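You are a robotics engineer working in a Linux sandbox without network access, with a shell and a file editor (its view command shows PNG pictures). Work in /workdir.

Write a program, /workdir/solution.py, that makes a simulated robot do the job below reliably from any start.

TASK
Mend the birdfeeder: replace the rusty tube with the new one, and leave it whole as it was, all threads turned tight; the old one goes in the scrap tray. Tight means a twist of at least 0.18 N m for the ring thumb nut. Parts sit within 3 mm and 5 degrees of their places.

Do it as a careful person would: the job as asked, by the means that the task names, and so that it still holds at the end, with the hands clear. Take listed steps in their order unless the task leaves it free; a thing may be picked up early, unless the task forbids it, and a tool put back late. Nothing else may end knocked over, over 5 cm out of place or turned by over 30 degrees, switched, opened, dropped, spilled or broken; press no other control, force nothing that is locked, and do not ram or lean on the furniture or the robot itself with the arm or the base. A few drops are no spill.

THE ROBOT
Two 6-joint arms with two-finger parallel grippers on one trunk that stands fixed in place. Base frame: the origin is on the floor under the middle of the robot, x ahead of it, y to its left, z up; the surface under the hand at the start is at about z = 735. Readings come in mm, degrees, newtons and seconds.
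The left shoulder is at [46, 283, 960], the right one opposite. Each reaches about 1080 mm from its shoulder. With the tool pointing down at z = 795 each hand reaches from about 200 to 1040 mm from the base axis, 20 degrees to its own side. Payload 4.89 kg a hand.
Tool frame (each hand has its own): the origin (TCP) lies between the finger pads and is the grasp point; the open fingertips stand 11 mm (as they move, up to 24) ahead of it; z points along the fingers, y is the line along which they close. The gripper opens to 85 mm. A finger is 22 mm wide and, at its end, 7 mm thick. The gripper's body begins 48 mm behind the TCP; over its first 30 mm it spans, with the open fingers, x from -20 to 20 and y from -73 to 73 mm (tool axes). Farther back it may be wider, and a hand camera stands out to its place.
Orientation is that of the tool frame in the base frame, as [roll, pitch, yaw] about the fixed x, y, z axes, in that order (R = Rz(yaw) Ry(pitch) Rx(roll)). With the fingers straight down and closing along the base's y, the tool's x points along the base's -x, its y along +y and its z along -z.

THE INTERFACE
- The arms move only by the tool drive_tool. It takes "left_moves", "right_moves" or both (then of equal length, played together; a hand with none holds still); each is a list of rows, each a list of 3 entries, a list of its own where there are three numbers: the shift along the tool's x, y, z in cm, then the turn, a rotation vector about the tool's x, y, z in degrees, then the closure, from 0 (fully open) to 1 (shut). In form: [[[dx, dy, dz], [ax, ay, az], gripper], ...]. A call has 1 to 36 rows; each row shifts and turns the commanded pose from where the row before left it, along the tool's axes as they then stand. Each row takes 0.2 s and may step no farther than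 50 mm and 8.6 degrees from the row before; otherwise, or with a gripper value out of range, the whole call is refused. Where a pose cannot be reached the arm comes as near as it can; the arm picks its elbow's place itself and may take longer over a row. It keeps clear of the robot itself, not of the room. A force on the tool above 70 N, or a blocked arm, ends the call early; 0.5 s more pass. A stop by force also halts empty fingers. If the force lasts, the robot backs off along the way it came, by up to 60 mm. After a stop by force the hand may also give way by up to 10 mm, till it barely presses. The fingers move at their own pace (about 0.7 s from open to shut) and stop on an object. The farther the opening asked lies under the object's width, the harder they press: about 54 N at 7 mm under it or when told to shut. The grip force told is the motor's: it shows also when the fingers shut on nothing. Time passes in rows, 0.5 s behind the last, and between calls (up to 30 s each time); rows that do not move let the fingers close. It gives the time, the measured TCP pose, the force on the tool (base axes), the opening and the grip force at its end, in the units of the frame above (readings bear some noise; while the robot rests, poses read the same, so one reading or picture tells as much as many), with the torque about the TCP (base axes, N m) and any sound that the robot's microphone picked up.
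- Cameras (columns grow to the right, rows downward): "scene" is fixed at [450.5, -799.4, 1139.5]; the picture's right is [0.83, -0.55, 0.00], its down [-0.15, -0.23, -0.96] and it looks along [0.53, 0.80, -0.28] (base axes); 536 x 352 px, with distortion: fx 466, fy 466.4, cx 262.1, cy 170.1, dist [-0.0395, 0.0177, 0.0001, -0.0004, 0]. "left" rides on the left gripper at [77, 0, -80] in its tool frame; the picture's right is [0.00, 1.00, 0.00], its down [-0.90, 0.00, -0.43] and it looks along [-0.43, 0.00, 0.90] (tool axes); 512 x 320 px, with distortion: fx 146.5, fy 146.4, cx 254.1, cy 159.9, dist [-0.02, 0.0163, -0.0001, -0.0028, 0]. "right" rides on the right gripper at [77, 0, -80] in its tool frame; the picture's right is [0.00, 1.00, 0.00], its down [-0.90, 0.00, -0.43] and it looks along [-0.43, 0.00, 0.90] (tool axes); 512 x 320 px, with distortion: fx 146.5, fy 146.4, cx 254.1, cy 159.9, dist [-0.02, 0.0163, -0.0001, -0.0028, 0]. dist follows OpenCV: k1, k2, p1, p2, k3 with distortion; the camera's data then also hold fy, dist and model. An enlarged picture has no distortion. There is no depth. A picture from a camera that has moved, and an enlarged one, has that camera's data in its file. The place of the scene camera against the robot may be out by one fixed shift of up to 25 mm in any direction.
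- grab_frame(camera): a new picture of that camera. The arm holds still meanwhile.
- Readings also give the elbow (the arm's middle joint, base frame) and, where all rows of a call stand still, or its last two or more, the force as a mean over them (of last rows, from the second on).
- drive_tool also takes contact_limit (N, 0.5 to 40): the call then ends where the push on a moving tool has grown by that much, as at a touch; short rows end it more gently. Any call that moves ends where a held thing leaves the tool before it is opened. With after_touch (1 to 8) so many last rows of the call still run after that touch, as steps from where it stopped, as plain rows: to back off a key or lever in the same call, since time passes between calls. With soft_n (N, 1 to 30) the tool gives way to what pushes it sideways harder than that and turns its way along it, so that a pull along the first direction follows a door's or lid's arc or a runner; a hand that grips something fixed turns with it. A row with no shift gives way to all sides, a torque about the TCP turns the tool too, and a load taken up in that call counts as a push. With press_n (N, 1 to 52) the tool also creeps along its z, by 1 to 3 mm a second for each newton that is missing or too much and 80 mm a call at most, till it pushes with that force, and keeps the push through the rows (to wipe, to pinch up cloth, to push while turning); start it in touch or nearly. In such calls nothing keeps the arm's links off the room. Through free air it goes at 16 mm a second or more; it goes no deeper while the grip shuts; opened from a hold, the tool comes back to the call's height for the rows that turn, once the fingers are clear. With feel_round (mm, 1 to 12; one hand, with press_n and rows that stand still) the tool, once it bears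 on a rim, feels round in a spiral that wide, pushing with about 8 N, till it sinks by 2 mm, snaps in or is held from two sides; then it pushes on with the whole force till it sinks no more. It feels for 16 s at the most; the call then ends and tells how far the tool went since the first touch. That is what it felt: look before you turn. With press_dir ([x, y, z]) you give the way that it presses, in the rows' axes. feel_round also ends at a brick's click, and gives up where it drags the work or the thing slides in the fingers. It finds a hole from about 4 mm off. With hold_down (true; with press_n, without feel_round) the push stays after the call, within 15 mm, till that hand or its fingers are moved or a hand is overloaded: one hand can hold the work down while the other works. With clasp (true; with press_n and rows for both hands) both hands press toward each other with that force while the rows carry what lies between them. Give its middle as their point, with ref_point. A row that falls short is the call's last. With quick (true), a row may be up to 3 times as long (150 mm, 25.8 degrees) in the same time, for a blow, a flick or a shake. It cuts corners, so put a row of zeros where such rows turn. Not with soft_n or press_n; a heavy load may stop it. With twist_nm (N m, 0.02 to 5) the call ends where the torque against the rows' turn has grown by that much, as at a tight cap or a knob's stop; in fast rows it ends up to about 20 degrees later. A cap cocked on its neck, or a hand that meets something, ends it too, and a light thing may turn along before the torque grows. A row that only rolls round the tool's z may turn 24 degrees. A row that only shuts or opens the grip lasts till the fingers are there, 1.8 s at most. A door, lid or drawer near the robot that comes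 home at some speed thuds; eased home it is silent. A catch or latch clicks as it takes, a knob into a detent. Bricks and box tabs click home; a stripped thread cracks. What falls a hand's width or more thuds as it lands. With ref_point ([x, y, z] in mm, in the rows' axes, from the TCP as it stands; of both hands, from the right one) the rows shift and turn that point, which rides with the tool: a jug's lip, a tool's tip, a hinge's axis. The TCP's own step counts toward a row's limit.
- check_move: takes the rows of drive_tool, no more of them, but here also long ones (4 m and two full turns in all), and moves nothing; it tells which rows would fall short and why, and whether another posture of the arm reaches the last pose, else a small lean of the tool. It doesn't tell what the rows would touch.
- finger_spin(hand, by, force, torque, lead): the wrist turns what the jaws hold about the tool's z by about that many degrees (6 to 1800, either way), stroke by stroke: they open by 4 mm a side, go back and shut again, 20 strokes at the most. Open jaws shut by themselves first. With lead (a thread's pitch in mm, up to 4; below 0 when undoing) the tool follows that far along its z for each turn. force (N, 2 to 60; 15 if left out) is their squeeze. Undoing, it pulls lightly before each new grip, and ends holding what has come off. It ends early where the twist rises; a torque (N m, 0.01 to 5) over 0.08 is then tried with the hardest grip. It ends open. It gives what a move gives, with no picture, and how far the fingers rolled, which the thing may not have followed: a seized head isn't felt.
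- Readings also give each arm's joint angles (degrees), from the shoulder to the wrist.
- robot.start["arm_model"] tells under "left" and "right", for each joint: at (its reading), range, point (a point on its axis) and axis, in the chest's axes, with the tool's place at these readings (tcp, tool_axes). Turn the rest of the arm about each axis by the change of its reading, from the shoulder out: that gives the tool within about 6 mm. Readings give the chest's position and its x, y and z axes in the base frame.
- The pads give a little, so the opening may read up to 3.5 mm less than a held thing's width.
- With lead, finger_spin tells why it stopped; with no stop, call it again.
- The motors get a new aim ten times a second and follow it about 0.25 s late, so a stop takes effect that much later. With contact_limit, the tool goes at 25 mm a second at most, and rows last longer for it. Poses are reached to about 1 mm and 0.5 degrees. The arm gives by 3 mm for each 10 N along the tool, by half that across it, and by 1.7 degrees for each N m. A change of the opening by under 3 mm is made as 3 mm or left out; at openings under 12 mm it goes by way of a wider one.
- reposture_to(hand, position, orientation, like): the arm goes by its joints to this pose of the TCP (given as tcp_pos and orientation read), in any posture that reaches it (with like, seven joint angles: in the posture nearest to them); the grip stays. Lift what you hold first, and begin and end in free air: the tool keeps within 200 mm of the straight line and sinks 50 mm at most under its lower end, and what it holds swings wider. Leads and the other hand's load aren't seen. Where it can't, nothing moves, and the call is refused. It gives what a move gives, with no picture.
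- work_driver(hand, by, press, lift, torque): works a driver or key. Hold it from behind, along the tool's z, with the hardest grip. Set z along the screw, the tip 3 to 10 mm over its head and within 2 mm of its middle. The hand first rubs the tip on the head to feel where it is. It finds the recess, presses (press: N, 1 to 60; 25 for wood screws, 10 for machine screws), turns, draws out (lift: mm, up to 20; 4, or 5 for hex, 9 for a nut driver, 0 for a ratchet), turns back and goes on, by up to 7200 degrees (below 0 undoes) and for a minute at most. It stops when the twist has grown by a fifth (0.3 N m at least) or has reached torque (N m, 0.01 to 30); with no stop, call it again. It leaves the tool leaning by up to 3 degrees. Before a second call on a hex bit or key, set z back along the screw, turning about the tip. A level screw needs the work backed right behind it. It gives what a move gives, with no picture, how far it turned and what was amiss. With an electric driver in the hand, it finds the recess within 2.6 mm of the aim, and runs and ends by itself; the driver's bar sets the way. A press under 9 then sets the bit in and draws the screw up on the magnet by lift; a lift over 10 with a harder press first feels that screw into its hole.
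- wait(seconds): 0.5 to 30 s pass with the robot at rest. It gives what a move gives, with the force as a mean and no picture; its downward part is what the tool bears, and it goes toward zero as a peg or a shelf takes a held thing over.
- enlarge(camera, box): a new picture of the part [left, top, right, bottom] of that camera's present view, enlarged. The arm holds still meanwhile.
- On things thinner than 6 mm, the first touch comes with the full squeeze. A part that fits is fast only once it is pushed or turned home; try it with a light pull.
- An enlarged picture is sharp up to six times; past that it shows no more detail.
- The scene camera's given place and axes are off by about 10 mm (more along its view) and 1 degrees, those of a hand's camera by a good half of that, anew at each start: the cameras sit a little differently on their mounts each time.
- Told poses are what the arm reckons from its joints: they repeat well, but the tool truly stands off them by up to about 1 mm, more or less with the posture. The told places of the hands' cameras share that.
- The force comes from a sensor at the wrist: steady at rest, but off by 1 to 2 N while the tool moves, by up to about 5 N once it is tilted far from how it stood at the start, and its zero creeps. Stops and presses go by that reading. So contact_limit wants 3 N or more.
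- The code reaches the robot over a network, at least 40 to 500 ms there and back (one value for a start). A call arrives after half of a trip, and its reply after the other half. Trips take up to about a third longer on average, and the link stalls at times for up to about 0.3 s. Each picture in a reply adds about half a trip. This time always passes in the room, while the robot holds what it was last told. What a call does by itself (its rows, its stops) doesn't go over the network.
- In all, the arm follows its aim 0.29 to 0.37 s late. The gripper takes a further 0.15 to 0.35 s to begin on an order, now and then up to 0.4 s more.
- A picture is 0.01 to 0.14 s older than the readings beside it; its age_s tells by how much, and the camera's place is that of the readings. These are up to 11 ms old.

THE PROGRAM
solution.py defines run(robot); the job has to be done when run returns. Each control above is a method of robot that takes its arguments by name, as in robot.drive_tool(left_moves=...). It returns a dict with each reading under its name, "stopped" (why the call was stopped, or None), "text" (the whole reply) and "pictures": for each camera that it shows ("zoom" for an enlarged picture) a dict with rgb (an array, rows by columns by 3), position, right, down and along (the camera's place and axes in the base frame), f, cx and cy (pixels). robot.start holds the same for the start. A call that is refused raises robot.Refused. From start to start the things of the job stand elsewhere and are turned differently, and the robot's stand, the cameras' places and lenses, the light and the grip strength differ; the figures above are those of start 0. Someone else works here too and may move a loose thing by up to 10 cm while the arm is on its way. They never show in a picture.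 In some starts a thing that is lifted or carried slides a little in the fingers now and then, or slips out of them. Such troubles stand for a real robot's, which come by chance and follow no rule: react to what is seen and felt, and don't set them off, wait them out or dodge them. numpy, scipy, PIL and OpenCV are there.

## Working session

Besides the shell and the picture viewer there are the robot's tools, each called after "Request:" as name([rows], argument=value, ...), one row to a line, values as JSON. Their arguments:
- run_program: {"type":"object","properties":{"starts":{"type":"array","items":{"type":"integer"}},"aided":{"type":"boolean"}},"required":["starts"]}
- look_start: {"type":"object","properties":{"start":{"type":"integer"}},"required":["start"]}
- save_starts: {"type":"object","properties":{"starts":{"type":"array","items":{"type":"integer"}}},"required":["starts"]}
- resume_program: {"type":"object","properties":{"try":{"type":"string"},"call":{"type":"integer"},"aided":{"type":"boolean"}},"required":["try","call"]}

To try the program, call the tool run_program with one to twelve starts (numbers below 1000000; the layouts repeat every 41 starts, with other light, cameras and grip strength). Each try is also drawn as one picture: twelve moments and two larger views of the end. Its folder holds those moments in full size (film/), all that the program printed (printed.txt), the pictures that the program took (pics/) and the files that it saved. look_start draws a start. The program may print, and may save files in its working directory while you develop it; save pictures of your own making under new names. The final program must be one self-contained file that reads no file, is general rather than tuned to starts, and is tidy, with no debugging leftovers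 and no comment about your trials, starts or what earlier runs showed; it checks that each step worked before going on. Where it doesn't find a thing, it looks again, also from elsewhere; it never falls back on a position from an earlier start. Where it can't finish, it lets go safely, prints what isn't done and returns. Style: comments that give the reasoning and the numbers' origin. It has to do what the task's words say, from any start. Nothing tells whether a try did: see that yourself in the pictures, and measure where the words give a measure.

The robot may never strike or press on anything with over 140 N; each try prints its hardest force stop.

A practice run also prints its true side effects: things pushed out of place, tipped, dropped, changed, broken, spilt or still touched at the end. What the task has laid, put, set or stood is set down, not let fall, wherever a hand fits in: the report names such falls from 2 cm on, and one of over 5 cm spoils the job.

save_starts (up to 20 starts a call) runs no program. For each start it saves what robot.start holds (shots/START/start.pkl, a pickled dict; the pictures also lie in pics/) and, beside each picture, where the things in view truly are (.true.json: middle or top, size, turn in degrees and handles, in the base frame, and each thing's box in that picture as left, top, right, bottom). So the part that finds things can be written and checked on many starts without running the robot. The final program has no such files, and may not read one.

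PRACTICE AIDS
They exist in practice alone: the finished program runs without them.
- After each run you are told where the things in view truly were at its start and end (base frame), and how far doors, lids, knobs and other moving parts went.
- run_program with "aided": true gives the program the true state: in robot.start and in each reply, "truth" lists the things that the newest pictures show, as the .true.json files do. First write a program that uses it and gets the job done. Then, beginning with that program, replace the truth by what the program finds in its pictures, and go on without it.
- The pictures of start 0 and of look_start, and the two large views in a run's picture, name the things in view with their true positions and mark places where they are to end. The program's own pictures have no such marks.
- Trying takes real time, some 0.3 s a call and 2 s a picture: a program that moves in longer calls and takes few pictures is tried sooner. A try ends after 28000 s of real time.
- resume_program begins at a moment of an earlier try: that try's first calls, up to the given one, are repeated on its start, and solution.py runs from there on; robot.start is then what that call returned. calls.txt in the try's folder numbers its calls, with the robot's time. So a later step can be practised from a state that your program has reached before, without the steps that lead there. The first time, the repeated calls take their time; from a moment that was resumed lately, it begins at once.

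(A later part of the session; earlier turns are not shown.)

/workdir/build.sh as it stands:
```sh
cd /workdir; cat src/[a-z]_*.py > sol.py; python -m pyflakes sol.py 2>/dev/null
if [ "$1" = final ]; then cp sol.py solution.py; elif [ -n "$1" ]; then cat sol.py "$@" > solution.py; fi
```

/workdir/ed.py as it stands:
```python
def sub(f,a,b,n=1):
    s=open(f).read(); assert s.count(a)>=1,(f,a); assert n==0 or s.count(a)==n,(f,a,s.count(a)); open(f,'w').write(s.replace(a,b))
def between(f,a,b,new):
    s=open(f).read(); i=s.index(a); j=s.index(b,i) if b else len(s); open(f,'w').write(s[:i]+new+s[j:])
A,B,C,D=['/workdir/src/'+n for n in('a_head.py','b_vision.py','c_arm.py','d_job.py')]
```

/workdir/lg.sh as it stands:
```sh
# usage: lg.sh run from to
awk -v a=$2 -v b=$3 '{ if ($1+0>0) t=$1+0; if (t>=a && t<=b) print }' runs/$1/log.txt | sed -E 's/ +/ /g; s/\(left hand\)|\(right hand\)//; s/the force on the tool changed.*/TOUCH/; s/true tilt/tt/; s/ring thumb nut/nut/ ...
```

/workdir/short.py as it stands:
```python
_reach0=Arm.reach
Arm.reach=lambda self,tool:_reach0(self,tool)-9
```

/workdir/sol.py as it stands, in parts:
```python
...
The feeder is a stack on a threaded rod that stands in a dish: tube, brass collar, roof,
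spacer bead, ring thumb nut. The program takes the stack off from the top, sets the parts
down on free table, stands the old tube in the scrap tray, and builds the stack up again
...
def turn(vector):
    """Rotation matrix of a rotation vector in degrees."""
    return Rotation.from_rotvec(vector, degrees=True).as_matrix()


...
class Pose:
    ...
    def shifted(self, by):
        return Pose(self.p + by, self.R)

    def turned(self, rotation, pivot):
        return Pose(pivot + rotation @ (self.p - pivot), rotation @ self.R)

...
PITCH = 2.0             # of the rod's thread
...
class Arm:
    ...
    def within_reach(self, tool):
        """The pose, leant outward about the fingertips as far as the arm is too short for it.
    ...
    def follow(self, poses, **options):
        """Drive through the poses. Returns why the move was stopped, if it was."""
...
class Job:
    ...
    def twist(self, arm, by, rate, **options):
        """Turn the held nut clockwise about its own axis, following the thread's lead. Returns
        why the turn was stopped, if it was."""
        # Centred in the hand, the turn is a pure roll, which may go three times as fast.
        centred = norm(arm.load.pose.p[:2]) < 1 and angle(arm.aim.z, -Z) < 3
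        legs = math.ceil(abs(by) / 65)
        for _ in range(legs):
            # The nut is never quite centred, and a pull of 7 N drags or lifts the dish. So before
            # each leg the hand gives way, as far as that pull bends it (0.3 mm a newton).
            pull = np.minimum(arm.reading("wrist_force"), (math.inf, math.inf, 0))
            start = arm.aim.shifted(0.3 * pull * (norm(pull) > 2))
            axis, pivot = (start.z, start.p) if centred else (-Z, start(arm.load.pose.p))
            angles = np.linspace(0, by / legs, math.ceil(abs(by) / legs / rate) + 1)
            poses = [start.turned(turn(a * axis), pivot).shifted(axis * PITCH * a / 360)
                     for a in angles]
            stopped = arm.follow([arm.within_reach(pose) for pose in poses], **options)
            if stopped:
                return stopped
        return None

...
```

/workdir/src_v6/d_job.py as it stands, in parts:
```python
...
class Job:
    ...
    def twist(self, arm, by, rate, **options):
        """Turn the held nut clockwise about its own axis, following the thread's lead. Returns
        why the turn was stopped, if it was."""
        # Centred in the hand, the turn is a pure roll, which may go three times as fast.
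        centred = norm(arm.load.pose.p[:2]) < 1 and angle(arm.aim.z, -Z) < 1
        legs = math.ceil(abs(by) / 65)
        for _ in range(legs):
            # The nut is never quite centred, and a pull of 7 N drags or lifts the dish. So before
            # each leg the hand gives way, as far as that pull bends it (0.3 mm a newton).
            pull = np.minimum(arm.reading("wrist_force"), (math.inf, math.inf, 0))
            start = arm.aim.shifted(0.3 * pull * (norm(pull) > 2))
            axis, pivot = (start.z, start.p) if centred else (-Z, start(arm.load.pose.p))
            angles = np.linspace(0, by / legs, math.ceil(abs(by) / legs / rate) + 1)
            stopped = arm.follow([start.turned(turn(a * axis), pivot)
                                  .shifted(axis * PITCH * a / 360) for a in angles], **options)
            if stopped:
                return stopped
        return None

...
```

```bash
cd /workdir && for r in 045_start5412 045_start191 045_start3001; do echo == $r; grep -E "lower<put_on|threaded<screw_on|twist<screw_on|put_on<step +n1 |PRINT" runs/$r/log.txt | sed -E 's/ +/ /g; s/\(left hand\)|\(right hand\)//; s/the force on the tool changed.*/TOUCH/; s/ring thumb nut/nut/; s/\[ /[/g' | cut -c1-170 | awk '/w [3-7]\./||/PRINT/' | head -24; done
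```

```text
== 045_start5412
 511.5 l probe<lower<put_on n10 [849.4 0.4 924.1] [-179.1 0. -100. ] F [3.8 -1.2 -0.4] Mz -0.03 w 6.1 55.8 j 99.4 row 8 : TOUCH
 512.8 l twist<screw_on<put_on n10 [849.5 0.4 924. ] [-179.2 0. -107.4] F [1.7 -0.8 0.1] Mz -0.04 w 6.1 55.7 j 92.0 row 4 : the torque grew by the amount asked; the comma
PRINT Trying again: the nut does not go on the rod.
 582.2 l probe<lower<put_on n10 [849.7 -0. 924.4] [-179.1 -0.2 -100. ] F [2.9 0.6 -0.4] Mz -0.03 w 6.1 55.8 j 99.4 row 8 : TOUCH
 583.4 l twist<screw_on<put_on n10 [849.7 -0. 924.3] [-179.2 -0.2 -102.3] F [2. -0.3 0.1] Mz -0.05 w 6.1 56.1 j 97.1 row 3 : the torque grew by the amount asked; the comm
PRINT Trying again: the nut does not go on the rod.
 667.9 l probe<lower<put_on n10 [848.9 0.9 924.8] [-179.2 -0.8 -99.9] F [2.5 0.7 0. ] Mz -0.03 w 6.1 56.2 j 99.3 row 9 : TOUCH
 671.0 l twist<screw_on<put_on n10 [848.5 1.1 924.6] [-179.2 -0.4 -164.9] F [3.2 -1. -2.4] Mz 0.01 w 6.1 55.6 j 34.2 
 672.6 l twist<screw_on<put_on n10 [848.9 1. 924.4] [-179.2 -0.1 -178.2] F [1.2 -0.6 -0.2] Mz -0.06 w 6.1 55.9 j 20.9 row 5 : the torque grew by the amount asked; the com
PRINT Trying again: the nut does not go on the rod.
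 739.5 l probe<lower<put_on n10 [848.7 0.8 924.3] [-179.2 -0.4 -100.1] F [1.9 -0.1 1. ] Mz -0.02 w 6.1 55.9 j 99.2 row 9 : TOUCH
 741.5 l twist<screw_on<put_on n4 [848.4 1. 924. ] [-179.6 0.2 -164.6] F [4.5 1.4 1.9] Mz 0.0 w 6.1 55.7 j 34.7 
 745.2 l twist<screw_on<put_on n10 [848.6 1.1 923.7] [179.7 0.3 130.3] F [-3.4 3.2 0. ] Mz -0.01 w 6.1 55.8 j -30.3 
 746.9 l twist<screw_on<put_on n4 [849.1 1.4 923.3] [179.3 0.3 65.7] F [2. 0.6 -3. ] Mz 0.0 w 6.1 55.7 j -95.1 
 748.6 l twist<screw_on<put_on n4 [849.4 1. 922.8] [179.6 -0.6 0.7] F [3.1 -2.8 0. ] Mz 0.01 w 6.1 55.9 j -160.0 
 750.2 l probe<threaded<screw_on n5 [849.5 1. 922.8] [179.7 -0.6 0.5] F [1.9 -0.9 -1.2] Mz -0.03 w 6.1 55.1 j -160.2 row 5 : TOUCH
 760.5 l twist<screw_on<put_on n4 [848.6 1.6 923. ] [179.8 0.9 120.8] F [1. 0.7 0. ] Mz 0.0 w 6.1 56.3 j -40.0 
 762.0 l twist<screw_on<put_on n4 [849.1 1.6 922.7] [179.3 0.6 60.8] F [3. -0.3 0. ] Mz 0.0 w 6.1 55.9 j -100.1 
 764.8 l twist<screw_on<put_on n10 [848.7 1.3 922.6] [179.5 -0.6 0.4] F [3.9 -1.3 -0.1] Mz 0.01 w 6.1 55.6 j -160.3 
 775.0 l twist<screw_on<put_on n10 [848.5 1.1 922.7] [179.6 0.7 120.6] F [1. 0.3 0.1] Mz 0.0 w 6.1 56.4 j -40.1 
 776.5 l twist<screw_on<put_on n4 [848.8 1.1 922.3] [179.4 0.4 60.8] F [3.5 1.2 -0.6] Mz 0.01 w 6.1 55.6 j -100.0 
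 777.5 l twist<screw_on<put_on n10 [848.8 1.2 922.3] [179.3 0.4 60.5] F [0.6 0.3 -0.3] Mz -0.05 w 6.1 55.8 j -100.3 row 3 : the torque grew by the amount asked; the comma
PRINT Trying again: the nut does not go on the rod.
 884.2 l probe<lower<put_on n10 [848.2 0.7 923.8] [-179.5 -0.8 -99.7] F [2.5 2. -1.6] Mz -0.03 w 6.1 55.8 j 99.4 row 8 : TOUCH
== 045_start191
 472.6 l probe<lower<put_on n10 [849.7 0.5 923.7] [-179.3 -0.3 -100.2] F [3.3 -2. 1.2] Mz 0.03 w 5.9 46.3 j 99.1 row 8 : TOUCH
 473.7 l twist<screw_on<put_on n10 [849.7 0.5 923.7] [-179.4 -0.3 -100.9] F [1.2 -1.5 0.7] Mz -0.01 w 5.9 45.8 j 98.4 row 3 : the torque grew by the amount asked; the com
PRINT Trying again: the nut does not go on the rod.
 544.9 l probe<lower<put_on n10 [850.1 0.5 924. ] [-179.4 -0.4 -99.8] F [1.3 1. -0.9] Mz -0.01 w 5.9 46.0 j 99.5 row 8 : TOUCH
 546.0 l twist<screw_on<put_on n10 [850. 0.5 924. ] [-179.2 -0.4 -101.1] F [4.8 -0.6 -0.9] Mz -0.01 w 5.9 45.6 j 98.2 row 3 : the torque grew by the amount asked; the com
PRINT Trying again: the nut does not go on the rod.
 616.9 l probe<lower<put_on n10 [850.6 -0.2 923.7] [-179. -0.2 -99.8] F [4.2 -2. 0.9] Mz 0.02 w 5.9 46.4 j 99.6 row 8 : TOUCH
 617.9 l twist<screw_on<put_on n10 [850.6 -0.2 923.7] [-178.9 -0.2 -100.5] F [4.1 -1.2 0. ] Mz -0.01 w 5.9 45.6 j 98.8 row 3 : the torque grew by the amount asked; the co
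PRINT Trying again: the nut does not go on the rod.
 677.6 l probe<lower<put_on n10 [851. -0.1 924.1] [-178.9 -0.3 -100.1] F [5.4 -2.3 1.8] Mz 0.03 w 5.9 45.8 j 99.2 row 8 : TOUCH
 678.5 l twist<screw_on<put_on n10 [851.3 -0.2 923.9] [-179. -0.2 -100.2] F [4.4 -2.3 0.2] Mz -0.02 w 5.9 45.6 j 99.1 row 2 : the torque grew by the amount asked; the com
PRINT Trying again: the nut does not go on the rod.
 753.6 l probe<lower<put_on n10 [851.4 -1.5 924.4] [-178.9 -0.1 -99.9] F [4.6 -2.7 0.4] Mz 0.04 w 5.9 46.2 j 99.6 row 8 : TOUCH
 754.7 l twist<screw_on<put_on n10 [851.3 -1.4 924.4] [-178.7 -0.1 -101.3] F [3.9 -1.9 0.2] Mz 0.04 w 5.9 45.9 j 98.2 row 3 : the torque grew by the amount asked; the com
PRINT Trying again: the nut does not go on the rod.
 838.9 r probe<lower<put_on n10 [851.5 -2.1 923.7] [-179.1 -0.5 -60.1] F [4.9 2.9 -1.6] Mz 0.03 w 5.9 45.3 j -100.6 row 8 : TOUCH
 840.0 r twist<screw_on<put_on n10 [851.6 -2.1 923.7] [-179.1 -0.5 -60.1] F [2. 1.1 0.8] Mz 0.0 w 5.9 45.8 j -100.6 row 3 : the torque grew by the amount asked; the comma
PRINT Trying again: the nut does not go on the rod.
 918.3 r probe<lower<put_on n10 [850.1 -1.5 924.1] [-179.2 0. -60.2] F [3.3 2.9 0.1] Mz 0.02 w 5.9 45.8 j -100.6 row 9 : TOUCH
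 919.4 r twist<screw_on<put_on n10 [850.1 -1.4 924.1] [-179.3 0. -60.9] F [0.8 0.3 1.2] Mz -0.02 w 5.9 46.0 j -99.9 row 3 : the torque grew by the amount asked; the comma
PRINT Trying again: the nut does not go on the rod.
 994.0 r probe<lower<put_on n10 [849.6 0.4 924.2] [-179.2 -0.6 -59.8] F [1.4 0.7 -0.3] Mz 0.02 w 5.9 46.1 j -100.7 row 9 : TOUCH
 995.1 r twist<screw_on<put_on n10 [849.6 0.4 924.2] [-179.2 -0.5 -61.3] F [3.7 2.3 0.3] Mz 0.0 w 5.9 46.7 j -99.2 row 3 : the torque grew by the amount asked; the comman
PRINT Trying again: the nut does not go on the rod.
== 045_start3001
 565.3 l probe<lower<put_on n10 [849.5 0.5 923.8] [-179.3 -0.2 -100.1] F [2. -1. 0.9] Mz 0.01 w 6.1 54.9 j 99.2 row 8 : TOUCH
 566.6 l twist<screw_on<put_on n10 [849.5 0.4 923.8] [-179.3 -0.2 -100.5] F [0.8 0.4 1.3] Mz -0.03 w 6.1 54.7 j 98.8 row 2 : the torque grew by the amount asked; the comm
PRINT Trying again: the nut does not go on the rod.
 657.3 l probe<lower<put_on n10 [847.2 1.8 925.7] [-179.5 -0.2 -99.9] F [-0.5 2.6 -1.8] Mz 0.01 w 6.1 54.9 j 99.3 row 9 : TOUCH
 659.0 l twist<screw_on<put_on n4 [847.1 1.4 925.8] [-179.7 0.3 -164.5] F [5.1 -1.5 -0.6] Mz 0.04 w 6.1 54.4 j 34.9 
 660.2 l twist<screw_on<put_on n10 [848.5 1.5 925.3] [-179.8 0.2 -164.7] F [4.1 -1.1 0. ] Mz -0.02 w 6.1 55.0 j 34.6 row 2 : the torque grew by the amount asked; the comm
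PRINT Trying again: the nut does not go on the rod.
 733.1 l probe<lower<put_on n10 [846.9 1.2 923.8] [-179.7 0. -100. ] F [3.4 -1.5 0.5] Mz 0.02 w 6.1 54.7 j 99.4 row 8 : TOUCH
 736.4 l twist<screw_on<put_on n10 [847.1 1.1 923.5] [-179.7 0.2 -157.3] F [1.2 -0.6 0.3] Mz 0.0 w 6.1 55.0 j 42.0 row 10 : the torque grew by the amount asked; the comma
PRINT Trying again: the nut does not go on the rod.
 816.5 l probe<lower<put_on n10 [846.9 0.5 924. ] [-179.7 -0.4 -100. ] F [3.2 0.8 -1.3] Mz 0.01 w 6.1 55.1 j 99.3 row 8 : TOUCH
 817.8 l twist<screw_on<put_on n10 [846.9 0.5 924. ] [-179.6 -0.4 -100.8] F [-0.1 0.1 -0.4] Mz -0.01 w 6.1 54.4 j 98.5 row 3 : the torque grew by the amount asked; the co
PRINT Trying again: the nut does not go on the rod.
 928.3 l probe<lower<put_on n10 [844.6 1.4 923.6] [179.9 -0.2 -100.2] F [-0.9 0.9 0.3] Mz 0.03 w 6.1 54.9 j 99.2 row 8 : TOUCH
 930.0 l twist<screw_on<put_on n4 [844.2 1.6 923.2] [180. -0.2 -165. ] F [-0.1 2.9 0. ] Mz 0.04 w 6.1 54.8 j 34.4 
 931.7 l twist<screw_on<put_on n4 [844.5 2.3 922.7] [-179.8 -0.2 130.5] F [0.5 0.4 -0.5] Mz 0.06 w 6.1 54.9 j -30.1 
 933.5 l twist<screw_on<put_on n4 [844.9 2.3 922.3] [-179.8 -0.1 65.6] F [0.1 2.4 -0.2] Mz 0.04 w 6.1 54.5 j -95.0 
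 935.2 l twist<screw_on<put_on n4 [845.1 1.8 922.1] [179.9 -0.1 0.7] F [3.9 -1.7 -0.8] Mz 0.04 w 6.1 54.6 j -160.0 
 936.7 l probe<threaded<screw_on n5 [845.1 1.8 922.1] [179.9 -0.1 0.6] F [3.5 -1.4 -0.8] Mz 0.03 w 6.1 54.3 j -160.1 row 4 : TOUCH
 949.2 l twist<screw_on<put_on n4 [844.3 2.3 922.7] [-179.8 0. 120.5] F [-0.8 -0.2 0.3] Mz 0.03 w 6.1 55.2 j -40.2 
 950.9 l twist<screw_on<put_on n4 [844.6 2.3 922.3] [-180. -0.1 60.4] F [4.1 -1.9 0.2] Mz 0.05 w 6.1 54.8 j -100.2 
 953.0 l twist<screw_on<put_on n6 [845.1 1.9 922. ] [-179.8 -0.1 0.7] F [-0.3 2.9 0.3] Mz 0.05 w 6.1 54.5 j -159.9 
 961.9 l twist<screw_on<put_on n4 [844.2 2.1 921.7] [-180. -0.1 120.6] F [-0.7 0.1 -0.3] Mz 0.03 w 6.1 54.7 j -40.0 
 963.9 l twist<screw_on<put_on n4 [844.6 2.3 921.4] [179.9 -0.1 60.5] F [3.2 -1.1 -0.1] Mz 0.04 w 6.1 55.1 j -100.1 
```

```bash
cd /workdir && python - <<'EOF'
from ed import *
sub(D,'''            poses = [start.turned(turn(a * axis), pivot).shifted(axis * PITCH * a / 360)
                     for a in angles]
            stopped = arm.follow([arm.within_reach(pose) for pose in poses], **options)
''','''            stopped = arm.follow([start.turned(turn(a * axis), pivot)
                                  .shifted(axis * PITCH * a / 360) for a in angles], **options)
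''')
EOF
sh build.sh dev.py short.py
for r in 043_start3001 045_start3001; do echo == $r; grep -E "twist<unscrew<take|threaded<unscrew" runs/$r/log.txt | sed -E 's/ +/ /g; s/\(left hand\)|\(right hand\)//; s/the force on the tool changed.*/TOUCH/; s/\[ /[/g' | awk '$1<400' | cut -c1-150 | (head -4; echo ...; tail -9); done
echo; echo "largest |Mz| in first unscrew, dev runs 043:"; for r in runs/043_*; do grep "twist<unscrew<take" $r/log.txt | sed -E 's/.*Mz ([-0-9.]+).*/\1/' | sort -g | head -1; done | tr '\n' ' '
echo; grep -h "twist<screw_on.*torque grew" runs/045_*/log.txt | awk '{print $4}' | sort | uniq -c;  grep -h "twist<screw_on" runs/045_*/log.txt | awk '{print $4}' | sort | uniq -c
```

```text
== 043_start3001
 131.0 l twist<unscrew<take n4 [850. 0. 916.5] [179.9 0.1 101.5] F [0.6 0.3 0.8] Mz -0.19 w 6.1 54.7 j -59.2 
 132.9 l twist<unscrew<take n4 [850.1 0. 916.8] [179.9 0.2 156.5] F [0. 0.1 0.9] Mz -0.01 w 6.1 54.8 j -4.1 
 134.6 l twist<unscrew<take n4 [850.2 0.1 917. ] [179.9 0.2 -149.1] F [-0.4 0.4 0.8] Mz -0.03 w 6.1 54.7 j 50.4 
 136.3 l twist<unscrew<take n4 [850. 0.1 917.2] [179.9 0.2 -94.3] F [-0.1 0.3 0.3] Mz -0.02 w 6.1 55.0 j 105.2 
...
== 045_start3001
 130.8 l twist<unscrew<take n4 [849.9 -0. 915.9] [179.5 0. 100.9] F [-0.5 2.3 0.5] Mz -0.18 w 6.1 54.2 j -59.7 
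 132.7 l twist<unscrew<take n4 [850. 0.2 916.2] [-180. 0.4 156.1] F [1.3 -0.9 -0.2] Mz -0.03 w 6.1 54.7 j -4.5 
 134.4 l twist<unscrew<take n4 [849.8 0.3 916.3] [-179.7 0.4 -149. ] F [1.2 -0.8 0.6] Mz -0.03 w 6.1 54.9 j 50.4 
 136.1 l twist<unscrew<take n4 [849.7 0.3 916.6] [-179.4 0.2 -94.2] F [4.5 -2.1 0.8] Mz -0.04 w 6.1 54.4 j 105.3 
...

largest |Mz| in first unscrew, dev runs 043:
-0.19 -0.19 -0.19 -0.19 -0.21 -0.19 -0.19 -0.16 -0.19 -0.18 -0.18 -0.15 
     47 n10
      2 n11
      1 n12
     74 n10
     11 n11
      5 n12
    105 n4
      3 n6
```

```bash
cd /workdir && for r in 043_start3001; do echo == $r; grep -E "twist<unscrew<take|threaded<unscrew" runs/$r/log.txt | sed -E 's/ +/ /g; s/\(left hand\)|\(right hand\)//; s/the force on the tool changed.*/TOUCH/; s/\[ /[/g' | cut -c1-150 | tail -9; done; echo; echo "twist<unscrew<screw_on in all dev logs other than 045:"; grep -l "twist<unscrew<screw_on" runs/*/log.txt | grep -v 045_ ; for f in $(grep -l "twist<unscrew<screw_on" runs/*/log.txt | grep -v 045_); do echo == $f; grep -B3 -A3 -m1 "twist<unscrew<screw_on" $f | sed -E 's/ +/ /g; s/\(left hand\)|\(right hand\)//; s/the force on the tool changed.*/TOUCH/; s/\[ /[/g' | cut -c1-170; done | head -60
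```

```text
== 043_start3001
 214.9 l probe<threaded<unscrew n5 [850.2 0.1 922.5] [-180. 0. -39.3] F [0.3 0.2 -0.9] Mz 0.02 w 6.1 55.0 j 160.1 row 4 : TOUCH
 224.4 l twist<unscrew<take n4 [849.7 0. 923.1] [-180. 0.1 -159.3] F [0.5 0.1 0.4] Mz -0.03 w 6.1 55.1 j 40.1 
 226.1 l twist<unscrew<take n4 [849.8 -0.1 923.4] [-179.9 0.1 -99.4] F [1.5 -1. 1. ] Mz -0.03 w 6.1 54.7 j 100.0 
 228.0 l twist<unscrew<take n4 [850.2 -0.1 923.5] [179.9 0. -39.6] F [2. -1.8 0.4] Mz -0.03 w 6.1 54.9 j 159.7 
 229.7 l probe<threaded<unscrew n5 [850.2 -0.1 923.5] [180. 0. -39.6] F [0.7 -0.8 -1.1] Mz -0.02 w 6.1 54.7 j 159.7 row 5 : TOUCH
 238.9 l twist<unscrew<take n4 [849.2 -0.2 924.1] [-179.9 0. -159.4] F [0.5 -0.7 0.5] Mz -0.04 w 6.1 55.4 j 40.0 
 240.7 l twist<unscrew<take n4 [849.7 -0.4 924.9] [-179.9 0. -99.3] F [1.4 -3.5 1.1] Mz -0.03 w 6.1 55.3 j 100.1 
 242.3 l twist<unscrew<take n4 [850.1 -0.4 924.9] [179.9 -0.2 -39.3] F [1.2 1.1 0.9] Mz -0.02 w 6.1 55.3 j 160.0 
 244.3 l probe<threaded<unscrew n5 [850.1 -0.7 929.6] [179.7 -0.2 -39.4] F [-0.5 -0.1 -1.1] Mz -0.02 w 6.1 54.6 j 160.0 

twist<unscrew<screw_on in all dev logs other than 045:
```

```bash
cd /workdir && awk '$1>=665 && $1<=700' runs/045_start5412/log.txt | grep -v FIT | sed -E 's/ +/ /g; s/\(left hand\)|\(right hand\)//; s/the force on the tool changed.*/TOUCH/; s/\[ /[/g' | cut -c1-150; echo;  awk '$1>=775 && $1<=815' runs/045_start5412/log.txt | grep -E "twist|threaded" | sed -E 's/ +/ /g; s/\(left hand\)|\(right hand\)//; s/the force on the tool changed.*/TOUCH/; s/\[ /[/g' | cut -c1-150
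```

```text
 665.6 l move<settle<centre n1 [848.6 -0.1 938.2] [-178.3 -0.4 -99.9] F [-0.6 0.2 -0.9] Mz -0.03 w 6.1 56.1 j 99.5 
 667.9 l probe<lower<put_on n10 [848.9 0.9 924.8] [-179.2 -0.8 -99.9] F [2.5 0.7 0. ] Mz -0.03 w 6.1 56.2 j 99.3 row 9 : TOUCH
 671.0 l twist<screw_on<put_on n10 [848.5 1.1 924.6] [-179.2 -0.4 -164.9] F [3.2 -1. -2.4] Mz 0.01 w 6.1 55.6 j 34.2 
 672.6 l twist<screw_on<put_on n10 [848.9 1. 924.4] [-179.2 -0.1 -178.2] F [1.2 -0.6 -0.2] Mz -0.06 w 6.1 55.9 j 20.9 row 5 : the torque grew by the a
 674.1 l twist<unscrew<screw_on n4 [848.5 1.2 924.5] [-179.1 0.1 -166.1] F [3.6 -1.5 -0.2] Mz -0.06 w 6.1 55.4 j 33.1 
 676.9 l twist<unscrew<screw_on n10 [848.8 0.6 924.9] [-178.6 0. -102.4] F [-4.7 3.7 0.4] Mz -0.04 w 6.1 56.1 j 97.0 
 679.6 l twist<unscrew<screw_on n10 [848.9 0.6 924.9] [-178.8 -0.6 -38.8] F [-3.6 -0.4 0.3] Mz -0.02 w 6.1 56.1 j 160.8 
 681.4 l probe<threaded<unscrew n5 [849.5 0.8 929.4] [-178.3 -1.1 -39. ] F [0. 0.7 -0.8] Mz -0.04 w 6.1 55.8 j 160.6 
 682.4 l move<rise<put_on n1 [849.7 0.8 937.4] [-178.3 -1.5 -39.1] F [0. 0.3 -1. ] Mz -0.04 w 6.1 55.5 j 160.6 
 688.0 l travel<set_down<park n23 [692.5 41.1 936.8] [179.9 -0.1 160.2] F [-0.1 0.2 -1.1] Mz -0.03 w 6.1 56.2 j 0.7 
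 689.3 l move<set_down<park n3 [692.4 41.4 859.4] [179.9 0. 160.2] F [-0.2 0.1 -0.9] Mz -0.02 w 6.1 55.8 j 0.7 
 690.8 l move<set_down<park n1 [693.9 41.5 857.3] [179.9 0. 160.2] F [-0.3 0.4 -0.8] Mz -0.02 w 6.1 55.8 j 0.6 
 695.6 l probe<set_down<park n24 [694. 41.7 778.9] [179.9 0. 160.2] F [0. 0.2 1.2] Mz -0.02 w 6.1 56.2 j 0.6 row 21 : TOUCH
 697.2 l open<release<set_down n1 [694. 41.7 778.9] [179.9 0. 160.2] F [0. 0.4 0.1] Mz -0.02 w 40.1 0.1 j 0.6 
 698.5 l move<withdraw<set_down n3 [694.2 41.3 823.7] [179.9 0. 160.2] F [-0.3 -0.3 -0.2] Mz -0.04 w 40.1 0.1 j 0.6 

 775.0 l twist<screw_on<put_on n10 [848.5 1.1 922.7] [179.6 0.7 120.6] F [1. 0.3 0.1] Mz 0.0 w 6.1 56.4 j -40.1 
 776.5 l twist<screw_on<put_on n4 [848.8 1.1 922.3] [179.4 0.4 60.8] F [3.5 1.2 -0.6] Mz 0.01 w 6.1 55.6 j -100.0 
 777.5 l twist<screw_on<put_on n10 [848.8 1.2 922.3] [179.3 0.4 60.5] F [0.6 0.3 -0.3] Mz -0.05 w 6.1 55.8 j -100.3 row 3 : the torque grew by the amo
 779.1 l twist<unscrew<screw_on n4 [848.8 1.1 922.4] [179.4 0.3 72.7] F [0.4 0.3 0. ] Mz -0.05 w 6.1 55.8 j -88.1 
 780.6 l twist<unscrew<screw_on n4 [848.6 1.1 922.7] [180. 0.5 134.7] F [2. -1.3 0.5] Mz -0.05 w 6.1 55.4 j -26.0 
 783.4 l twist<unscrew<screw_on n10 [848.7 0.7 923.1] [-179.5 0.4 -163.2] F [-4.9 2.6 0.4] Mz -0.06 w 6.1 55.4 j 36.2 
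 784.9 l twist<unscrew<screw_on n4 [848.3 0.8 923.6] [-179.4 0.1 -101.3] F [3.7 -2.9 -0.1] Mz -0.05 w 6.1 55.2 j 98.1 
 786.5 l twist<unscrew<screw_on n4 [848.6 0.9 923.9] [180. -0.6 -38.9] F [4.3 -2.3 2. ] Mz -0.07 w 6.1 55.7 j 160.4 
 787.9 l probe<threaded<unscrew n5 [848.6 0.8 923.9] [180. -0.7 -38.8] F [4.5 -2.2 -0.1] Mz -0.04 w 6.1 55.4 j 160.5 row 4 : TOUCH
 798.7 l twist<unscrew<screw_on n4 [848.1 0.7 923.3] [-179.7 0.8 -159.1] F [-1.8 -1.6 -0.4] Mz -0.05 w 6.1 55.4 j 40.4 
 800.5 l twist<unscrew<screw_on n4 [848. 0.7 923.5] [-179.3 0.3 -99.1] F [4. -2.7 0.5] Mz -0.07 w 6.1 55.8 j 100.4 
 803.2 l twist<unscrew<screw_on n10 [848.7 0.6 923.8] [-179.9 -0.4 -39.3] F [1.5 -0.4 3.4] Mz -0.06 w 6.1 55.8 j 160.1 
 804.8 l probe<threaded<unscrew n5 [848.6 0.6 923.9] [-179.8 -0.4 -39.4] F [3.4 -1.4 -0.8] Mz -0.01 w 6.1 55.9 j 160.0 row 5 : TOUCH
 814.4 l twist<unscrew<screw_on n4 [847.2 0.4 924.1] [-179.7 0.7 -159.2] F [0.5 -0.6 0.3] Mz -0.05 w 6.1 55.8 j 40.3 
```

Request:
run_program(starts=[5412,3001,191], aided=true)

```text
start 5412: the program ran to its end; ended at 644 s after 409 calls; force stops 0; side effects: none; picture: runs/046_start5412/film.png
truly, at the start (base frame, mm): new tube middle [919.0, 167.0, 771.0], turned -68.0 degrees; feeder roof middle [850.0, 0.0, 844.0], turned -90.0 degrees; spacer bead middle [850.0, 0.0, 866.0], turned -90.0 degrees; ring thumb nut middle [850.0, 0.0, 893.0], turned -90.0 degrees; rusty tube middle [850.0, 0.0, 782.0], turned -90.0 degrees; scrap top [875.0, -290.0, 739.0], turned -90.0 degrees
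truly, at the end (base frame, mm): new tube middle [851.0, 0.0, 782.0], turned -69.0 degrees; feeder roof middle [850.0, 0.0, 844.0], turned -91.0 degrees; spacer bead middle [850.0, 0.0, 866.0], turned -92.0 degrees; ring thumb nut middle [850.0, 0.0, 893.0], turned -130.0 degrees; rusty tube middle [875.0, -290.0, 775.0], turned -110.0 degrees; scrap top [875.0, -290.0, 739.0], turned -90.0 degrees
Done: the feeder is whole with its new tube, and the rusty one is in the tray.

start 3001: the program ran to its end; ended at 756 s after 427 calls; force stops 0; side effects: none; picture: runs/046_start3001/film.png
truly, at the start (base frame, mm): new tube middle [870.0, 153.0, 771.0], turned -167.0 degrees; feeder roof middle [850.0, 0.0, 844.0], turned -90.0 degrees; spacer bead middle [850.0, 0.0, 866.0], turned -90.0 degrees; ring thumb nut middle [850.0, 0.0, 893.0], turned -90.0 degrees; rusty tube middle [850.0, 0.0, 782.0], turned -90.0 degrees; scrap top [875.0, -290.0, 739.0], turned -90.0 degrees; scrap tray middle [875.0, -290.0, 752.0], turned -90.0 degrees
truly, at the end (base frame, mm): new tube middle [849.0, 0.0, 782.0], turned 176.0 degrees; feeder roof middle [849.0, 0.0, 844.0], turned -116.0 degrees; spacer bead middle [849.0, 0.0, 866.0], turned -80.0 degrees; ring thumb nut middle [849.0, 0.0, 893.0], turned -130.0 degrees; rusty tube middle [875.0, -290.0, 775.0], turned -110.0 degrees; scrap top [875.0, -290.0, 739.0], turned -90.0 degrees
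Trying again: the new tube slipped from the fingers.
Done: the feeder is whole with its new tube, and the rusty one is in the tray.

start 191: the program ran to its end; ended at 597 s after 407 calls; force stops 0; side effects: none; picture: runs/046_start191/film.png
truly, at the start (base frame, mm): new tube middle [812.0, 223.0, 771.0], turned 29.0 degrees; feeder roof middle [850.0, 0.0, 844.0], turned -90.0 degrees; spacer bead middle [850.0, 0.0, 866.0], turned -90.0 degrees; ring thumb nut middle [850.0, 0.0, 893.0], turned -90.0 degrees; rusty tube middle [850.0, 0.0, 782.0], turned -90.0 degrees; scrap top [875.0, -290.0, 739.0], turned -90.0 degrees; scrap tray middle [875.0, -290.0, 752.0], turned -90.0 degrees; birdfeeder dish middle [850.0, 0.0, 809.0], turned -90.0 degrees
truly, at the end (base frame, mm): new tube middle [849.0, 0.0, 782.0], turned 19.0 degrees; feeder roof middle [849.0, 1.0, 844.0], turned -101.0 degrees; spacer bead middle [849.0, 0.0, 866.0], turned -102.0 degrees; ring thumb nut middle [850.0, 0.0, 893.0], turned -130.0 degrees; rusty tube middle [875.0, -290.0, 775.0], turned -110.0 degrees; scrap top [875.0, -290.0, 739.0], turned -90.0 degrees
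Done: the feeder is whole with its new tube, and the rusty one is in the tray.
```

```bash
cd /workdir && for r in runs/046_*; do echo == $r closes: $(grep -c "close<take" $r/log.txt); grep -E "twist<tighten" $r/log.txt | sed -E 's/ +/ /g; s/\(left hand\)|\(right hand\)//; s/\[ /[/g' | cut -c1-170; done
sh build.sh final; wc -l solution.py; awk 'length>100' solution.py | wc -l; grep -nE "open\(['\"]|pickle|truth|DEV|_log|import os" solution.py; diff final_v3.py solution.py; python -c "import solution"
```

```text
== runs/046_start191 closes: 10
 576.3 l twist<tighten<screw_on n31 [849.6 0.3 915.4] [179.8 -0.1 52.3] F [0.6 -2.3 0.1] Mz 0.08 w 5.9 45.5 j -108.3 row 12 : the torque grew by the amount asked; the com
 583.7 l twist<tighten<screw_on n6 [849.6 0.2 916.1] [179.7 -0.3 49.7] F [1.1 -1.8 0.1] Mz -0.06 w 5.9 45.7 j -110.8 row 5 : the torque grew by the amount asked; the comm
== runs/046_start3001 closes: 11
 732.1 l twist<tighten<screw_on n31 [849.3 0.8 916.9] [179.8 -0.1 51.9] F [0. -1.5 0.6] Mz 0.0 w 6.1 55.2 j -108.7 row 6 : the torque grew by the amount asked; the comman
 740.2 l twist<tighten<screw_on n6 [849.2 0.7 916.9] [179.6 -0.4 50.1] F [0.3 -1.2 0.2] Mz -0.03 w 6.1 54.5 j -110.4 row 5 : the torque grew by the amount asked; the comm
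== runs/046_start5412 closes: 10
 623.4 l twist<tighten<screw_on n31 [849.9 0.3 916.3] [179.6 0. 50.4] F [0.7 0.2 -0.2] Mz -0.09 w 6.1 55.8 j -110.3 row 13 : the torque grew by the amount asked; the comm
 630.0 l twist<tighten<screw_on n6 [849.8 0.2 915.7] [179.6 -0.1 49.6] F [1.6 -0.8 0. ] Mz -0.24 w 6.1 55.8 j -111.0 row 5 : the torque grew by the amount asked; the comm
1751 solution.py
0
645a646
> STRETCH = 12.0          # reach that may be missing: a lean of 3 degrees makes up for it
733c734,735
<         """The pose, leant outward about the fingertips if the arm is too short for it."""
---
>         """The pose, leant outward about the fingertips as far as the arm is too short for it.
>         Each degree brings the wrist about 5 mm nearer."""
735c737,738
<             if self.reach(tool) >= 2:
---
>             missing = 2 - self.reach(tool)
>             if missing < 0.1:
737c740,741
<             tool = tool.turned(turn(-self.plane(tool.p, tool.z)[1]), tool(24 * Z))
---
>             lean = min(missing / 5, 1)
>             tool = tool.turned(turn(-lean * self.plane(tool.p, tool.z)[1]), tool(24 * Z))
844c848,849
<         if angle(tool.z, -Z) > STEEPEST or self.cramped(tool):
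---
>         spare = self.reach(tool)
>         if spare < -STRETCH or angle(tool.z, -Z) > STEEPEST or self.cramped(tool):
846c851,852
<         spare, wrist = self.reach(tool), self.roll_of(tool)
---
>         tool = self.within_reach(tool)
>         wrist = self.roll_of(tool)
849c855
<         if spare < 3 or abs(wrist) > WRIST_LIMIT or min(body - 8, forearm - 15) < TABLE:
---
>         if abs(wrist) > WRIST_LIMIT or min(body - 8, forearm - 15) < TABLE:
1227c1233
<                 final = spare > 0 and not askew
---
>                 final = spare > -STRETCH / 2 and not askew  # the rest is for a grip off centre
1537c1543
<         centred = norm(arm.load.pose.p[:2]) < 1 and angle(arm.aim.z, -Z) < 1
---
>         centred = norm(arm.load.pose.p[:2]) < 1 and angle(arm.aim.z, -Z) < 3
```

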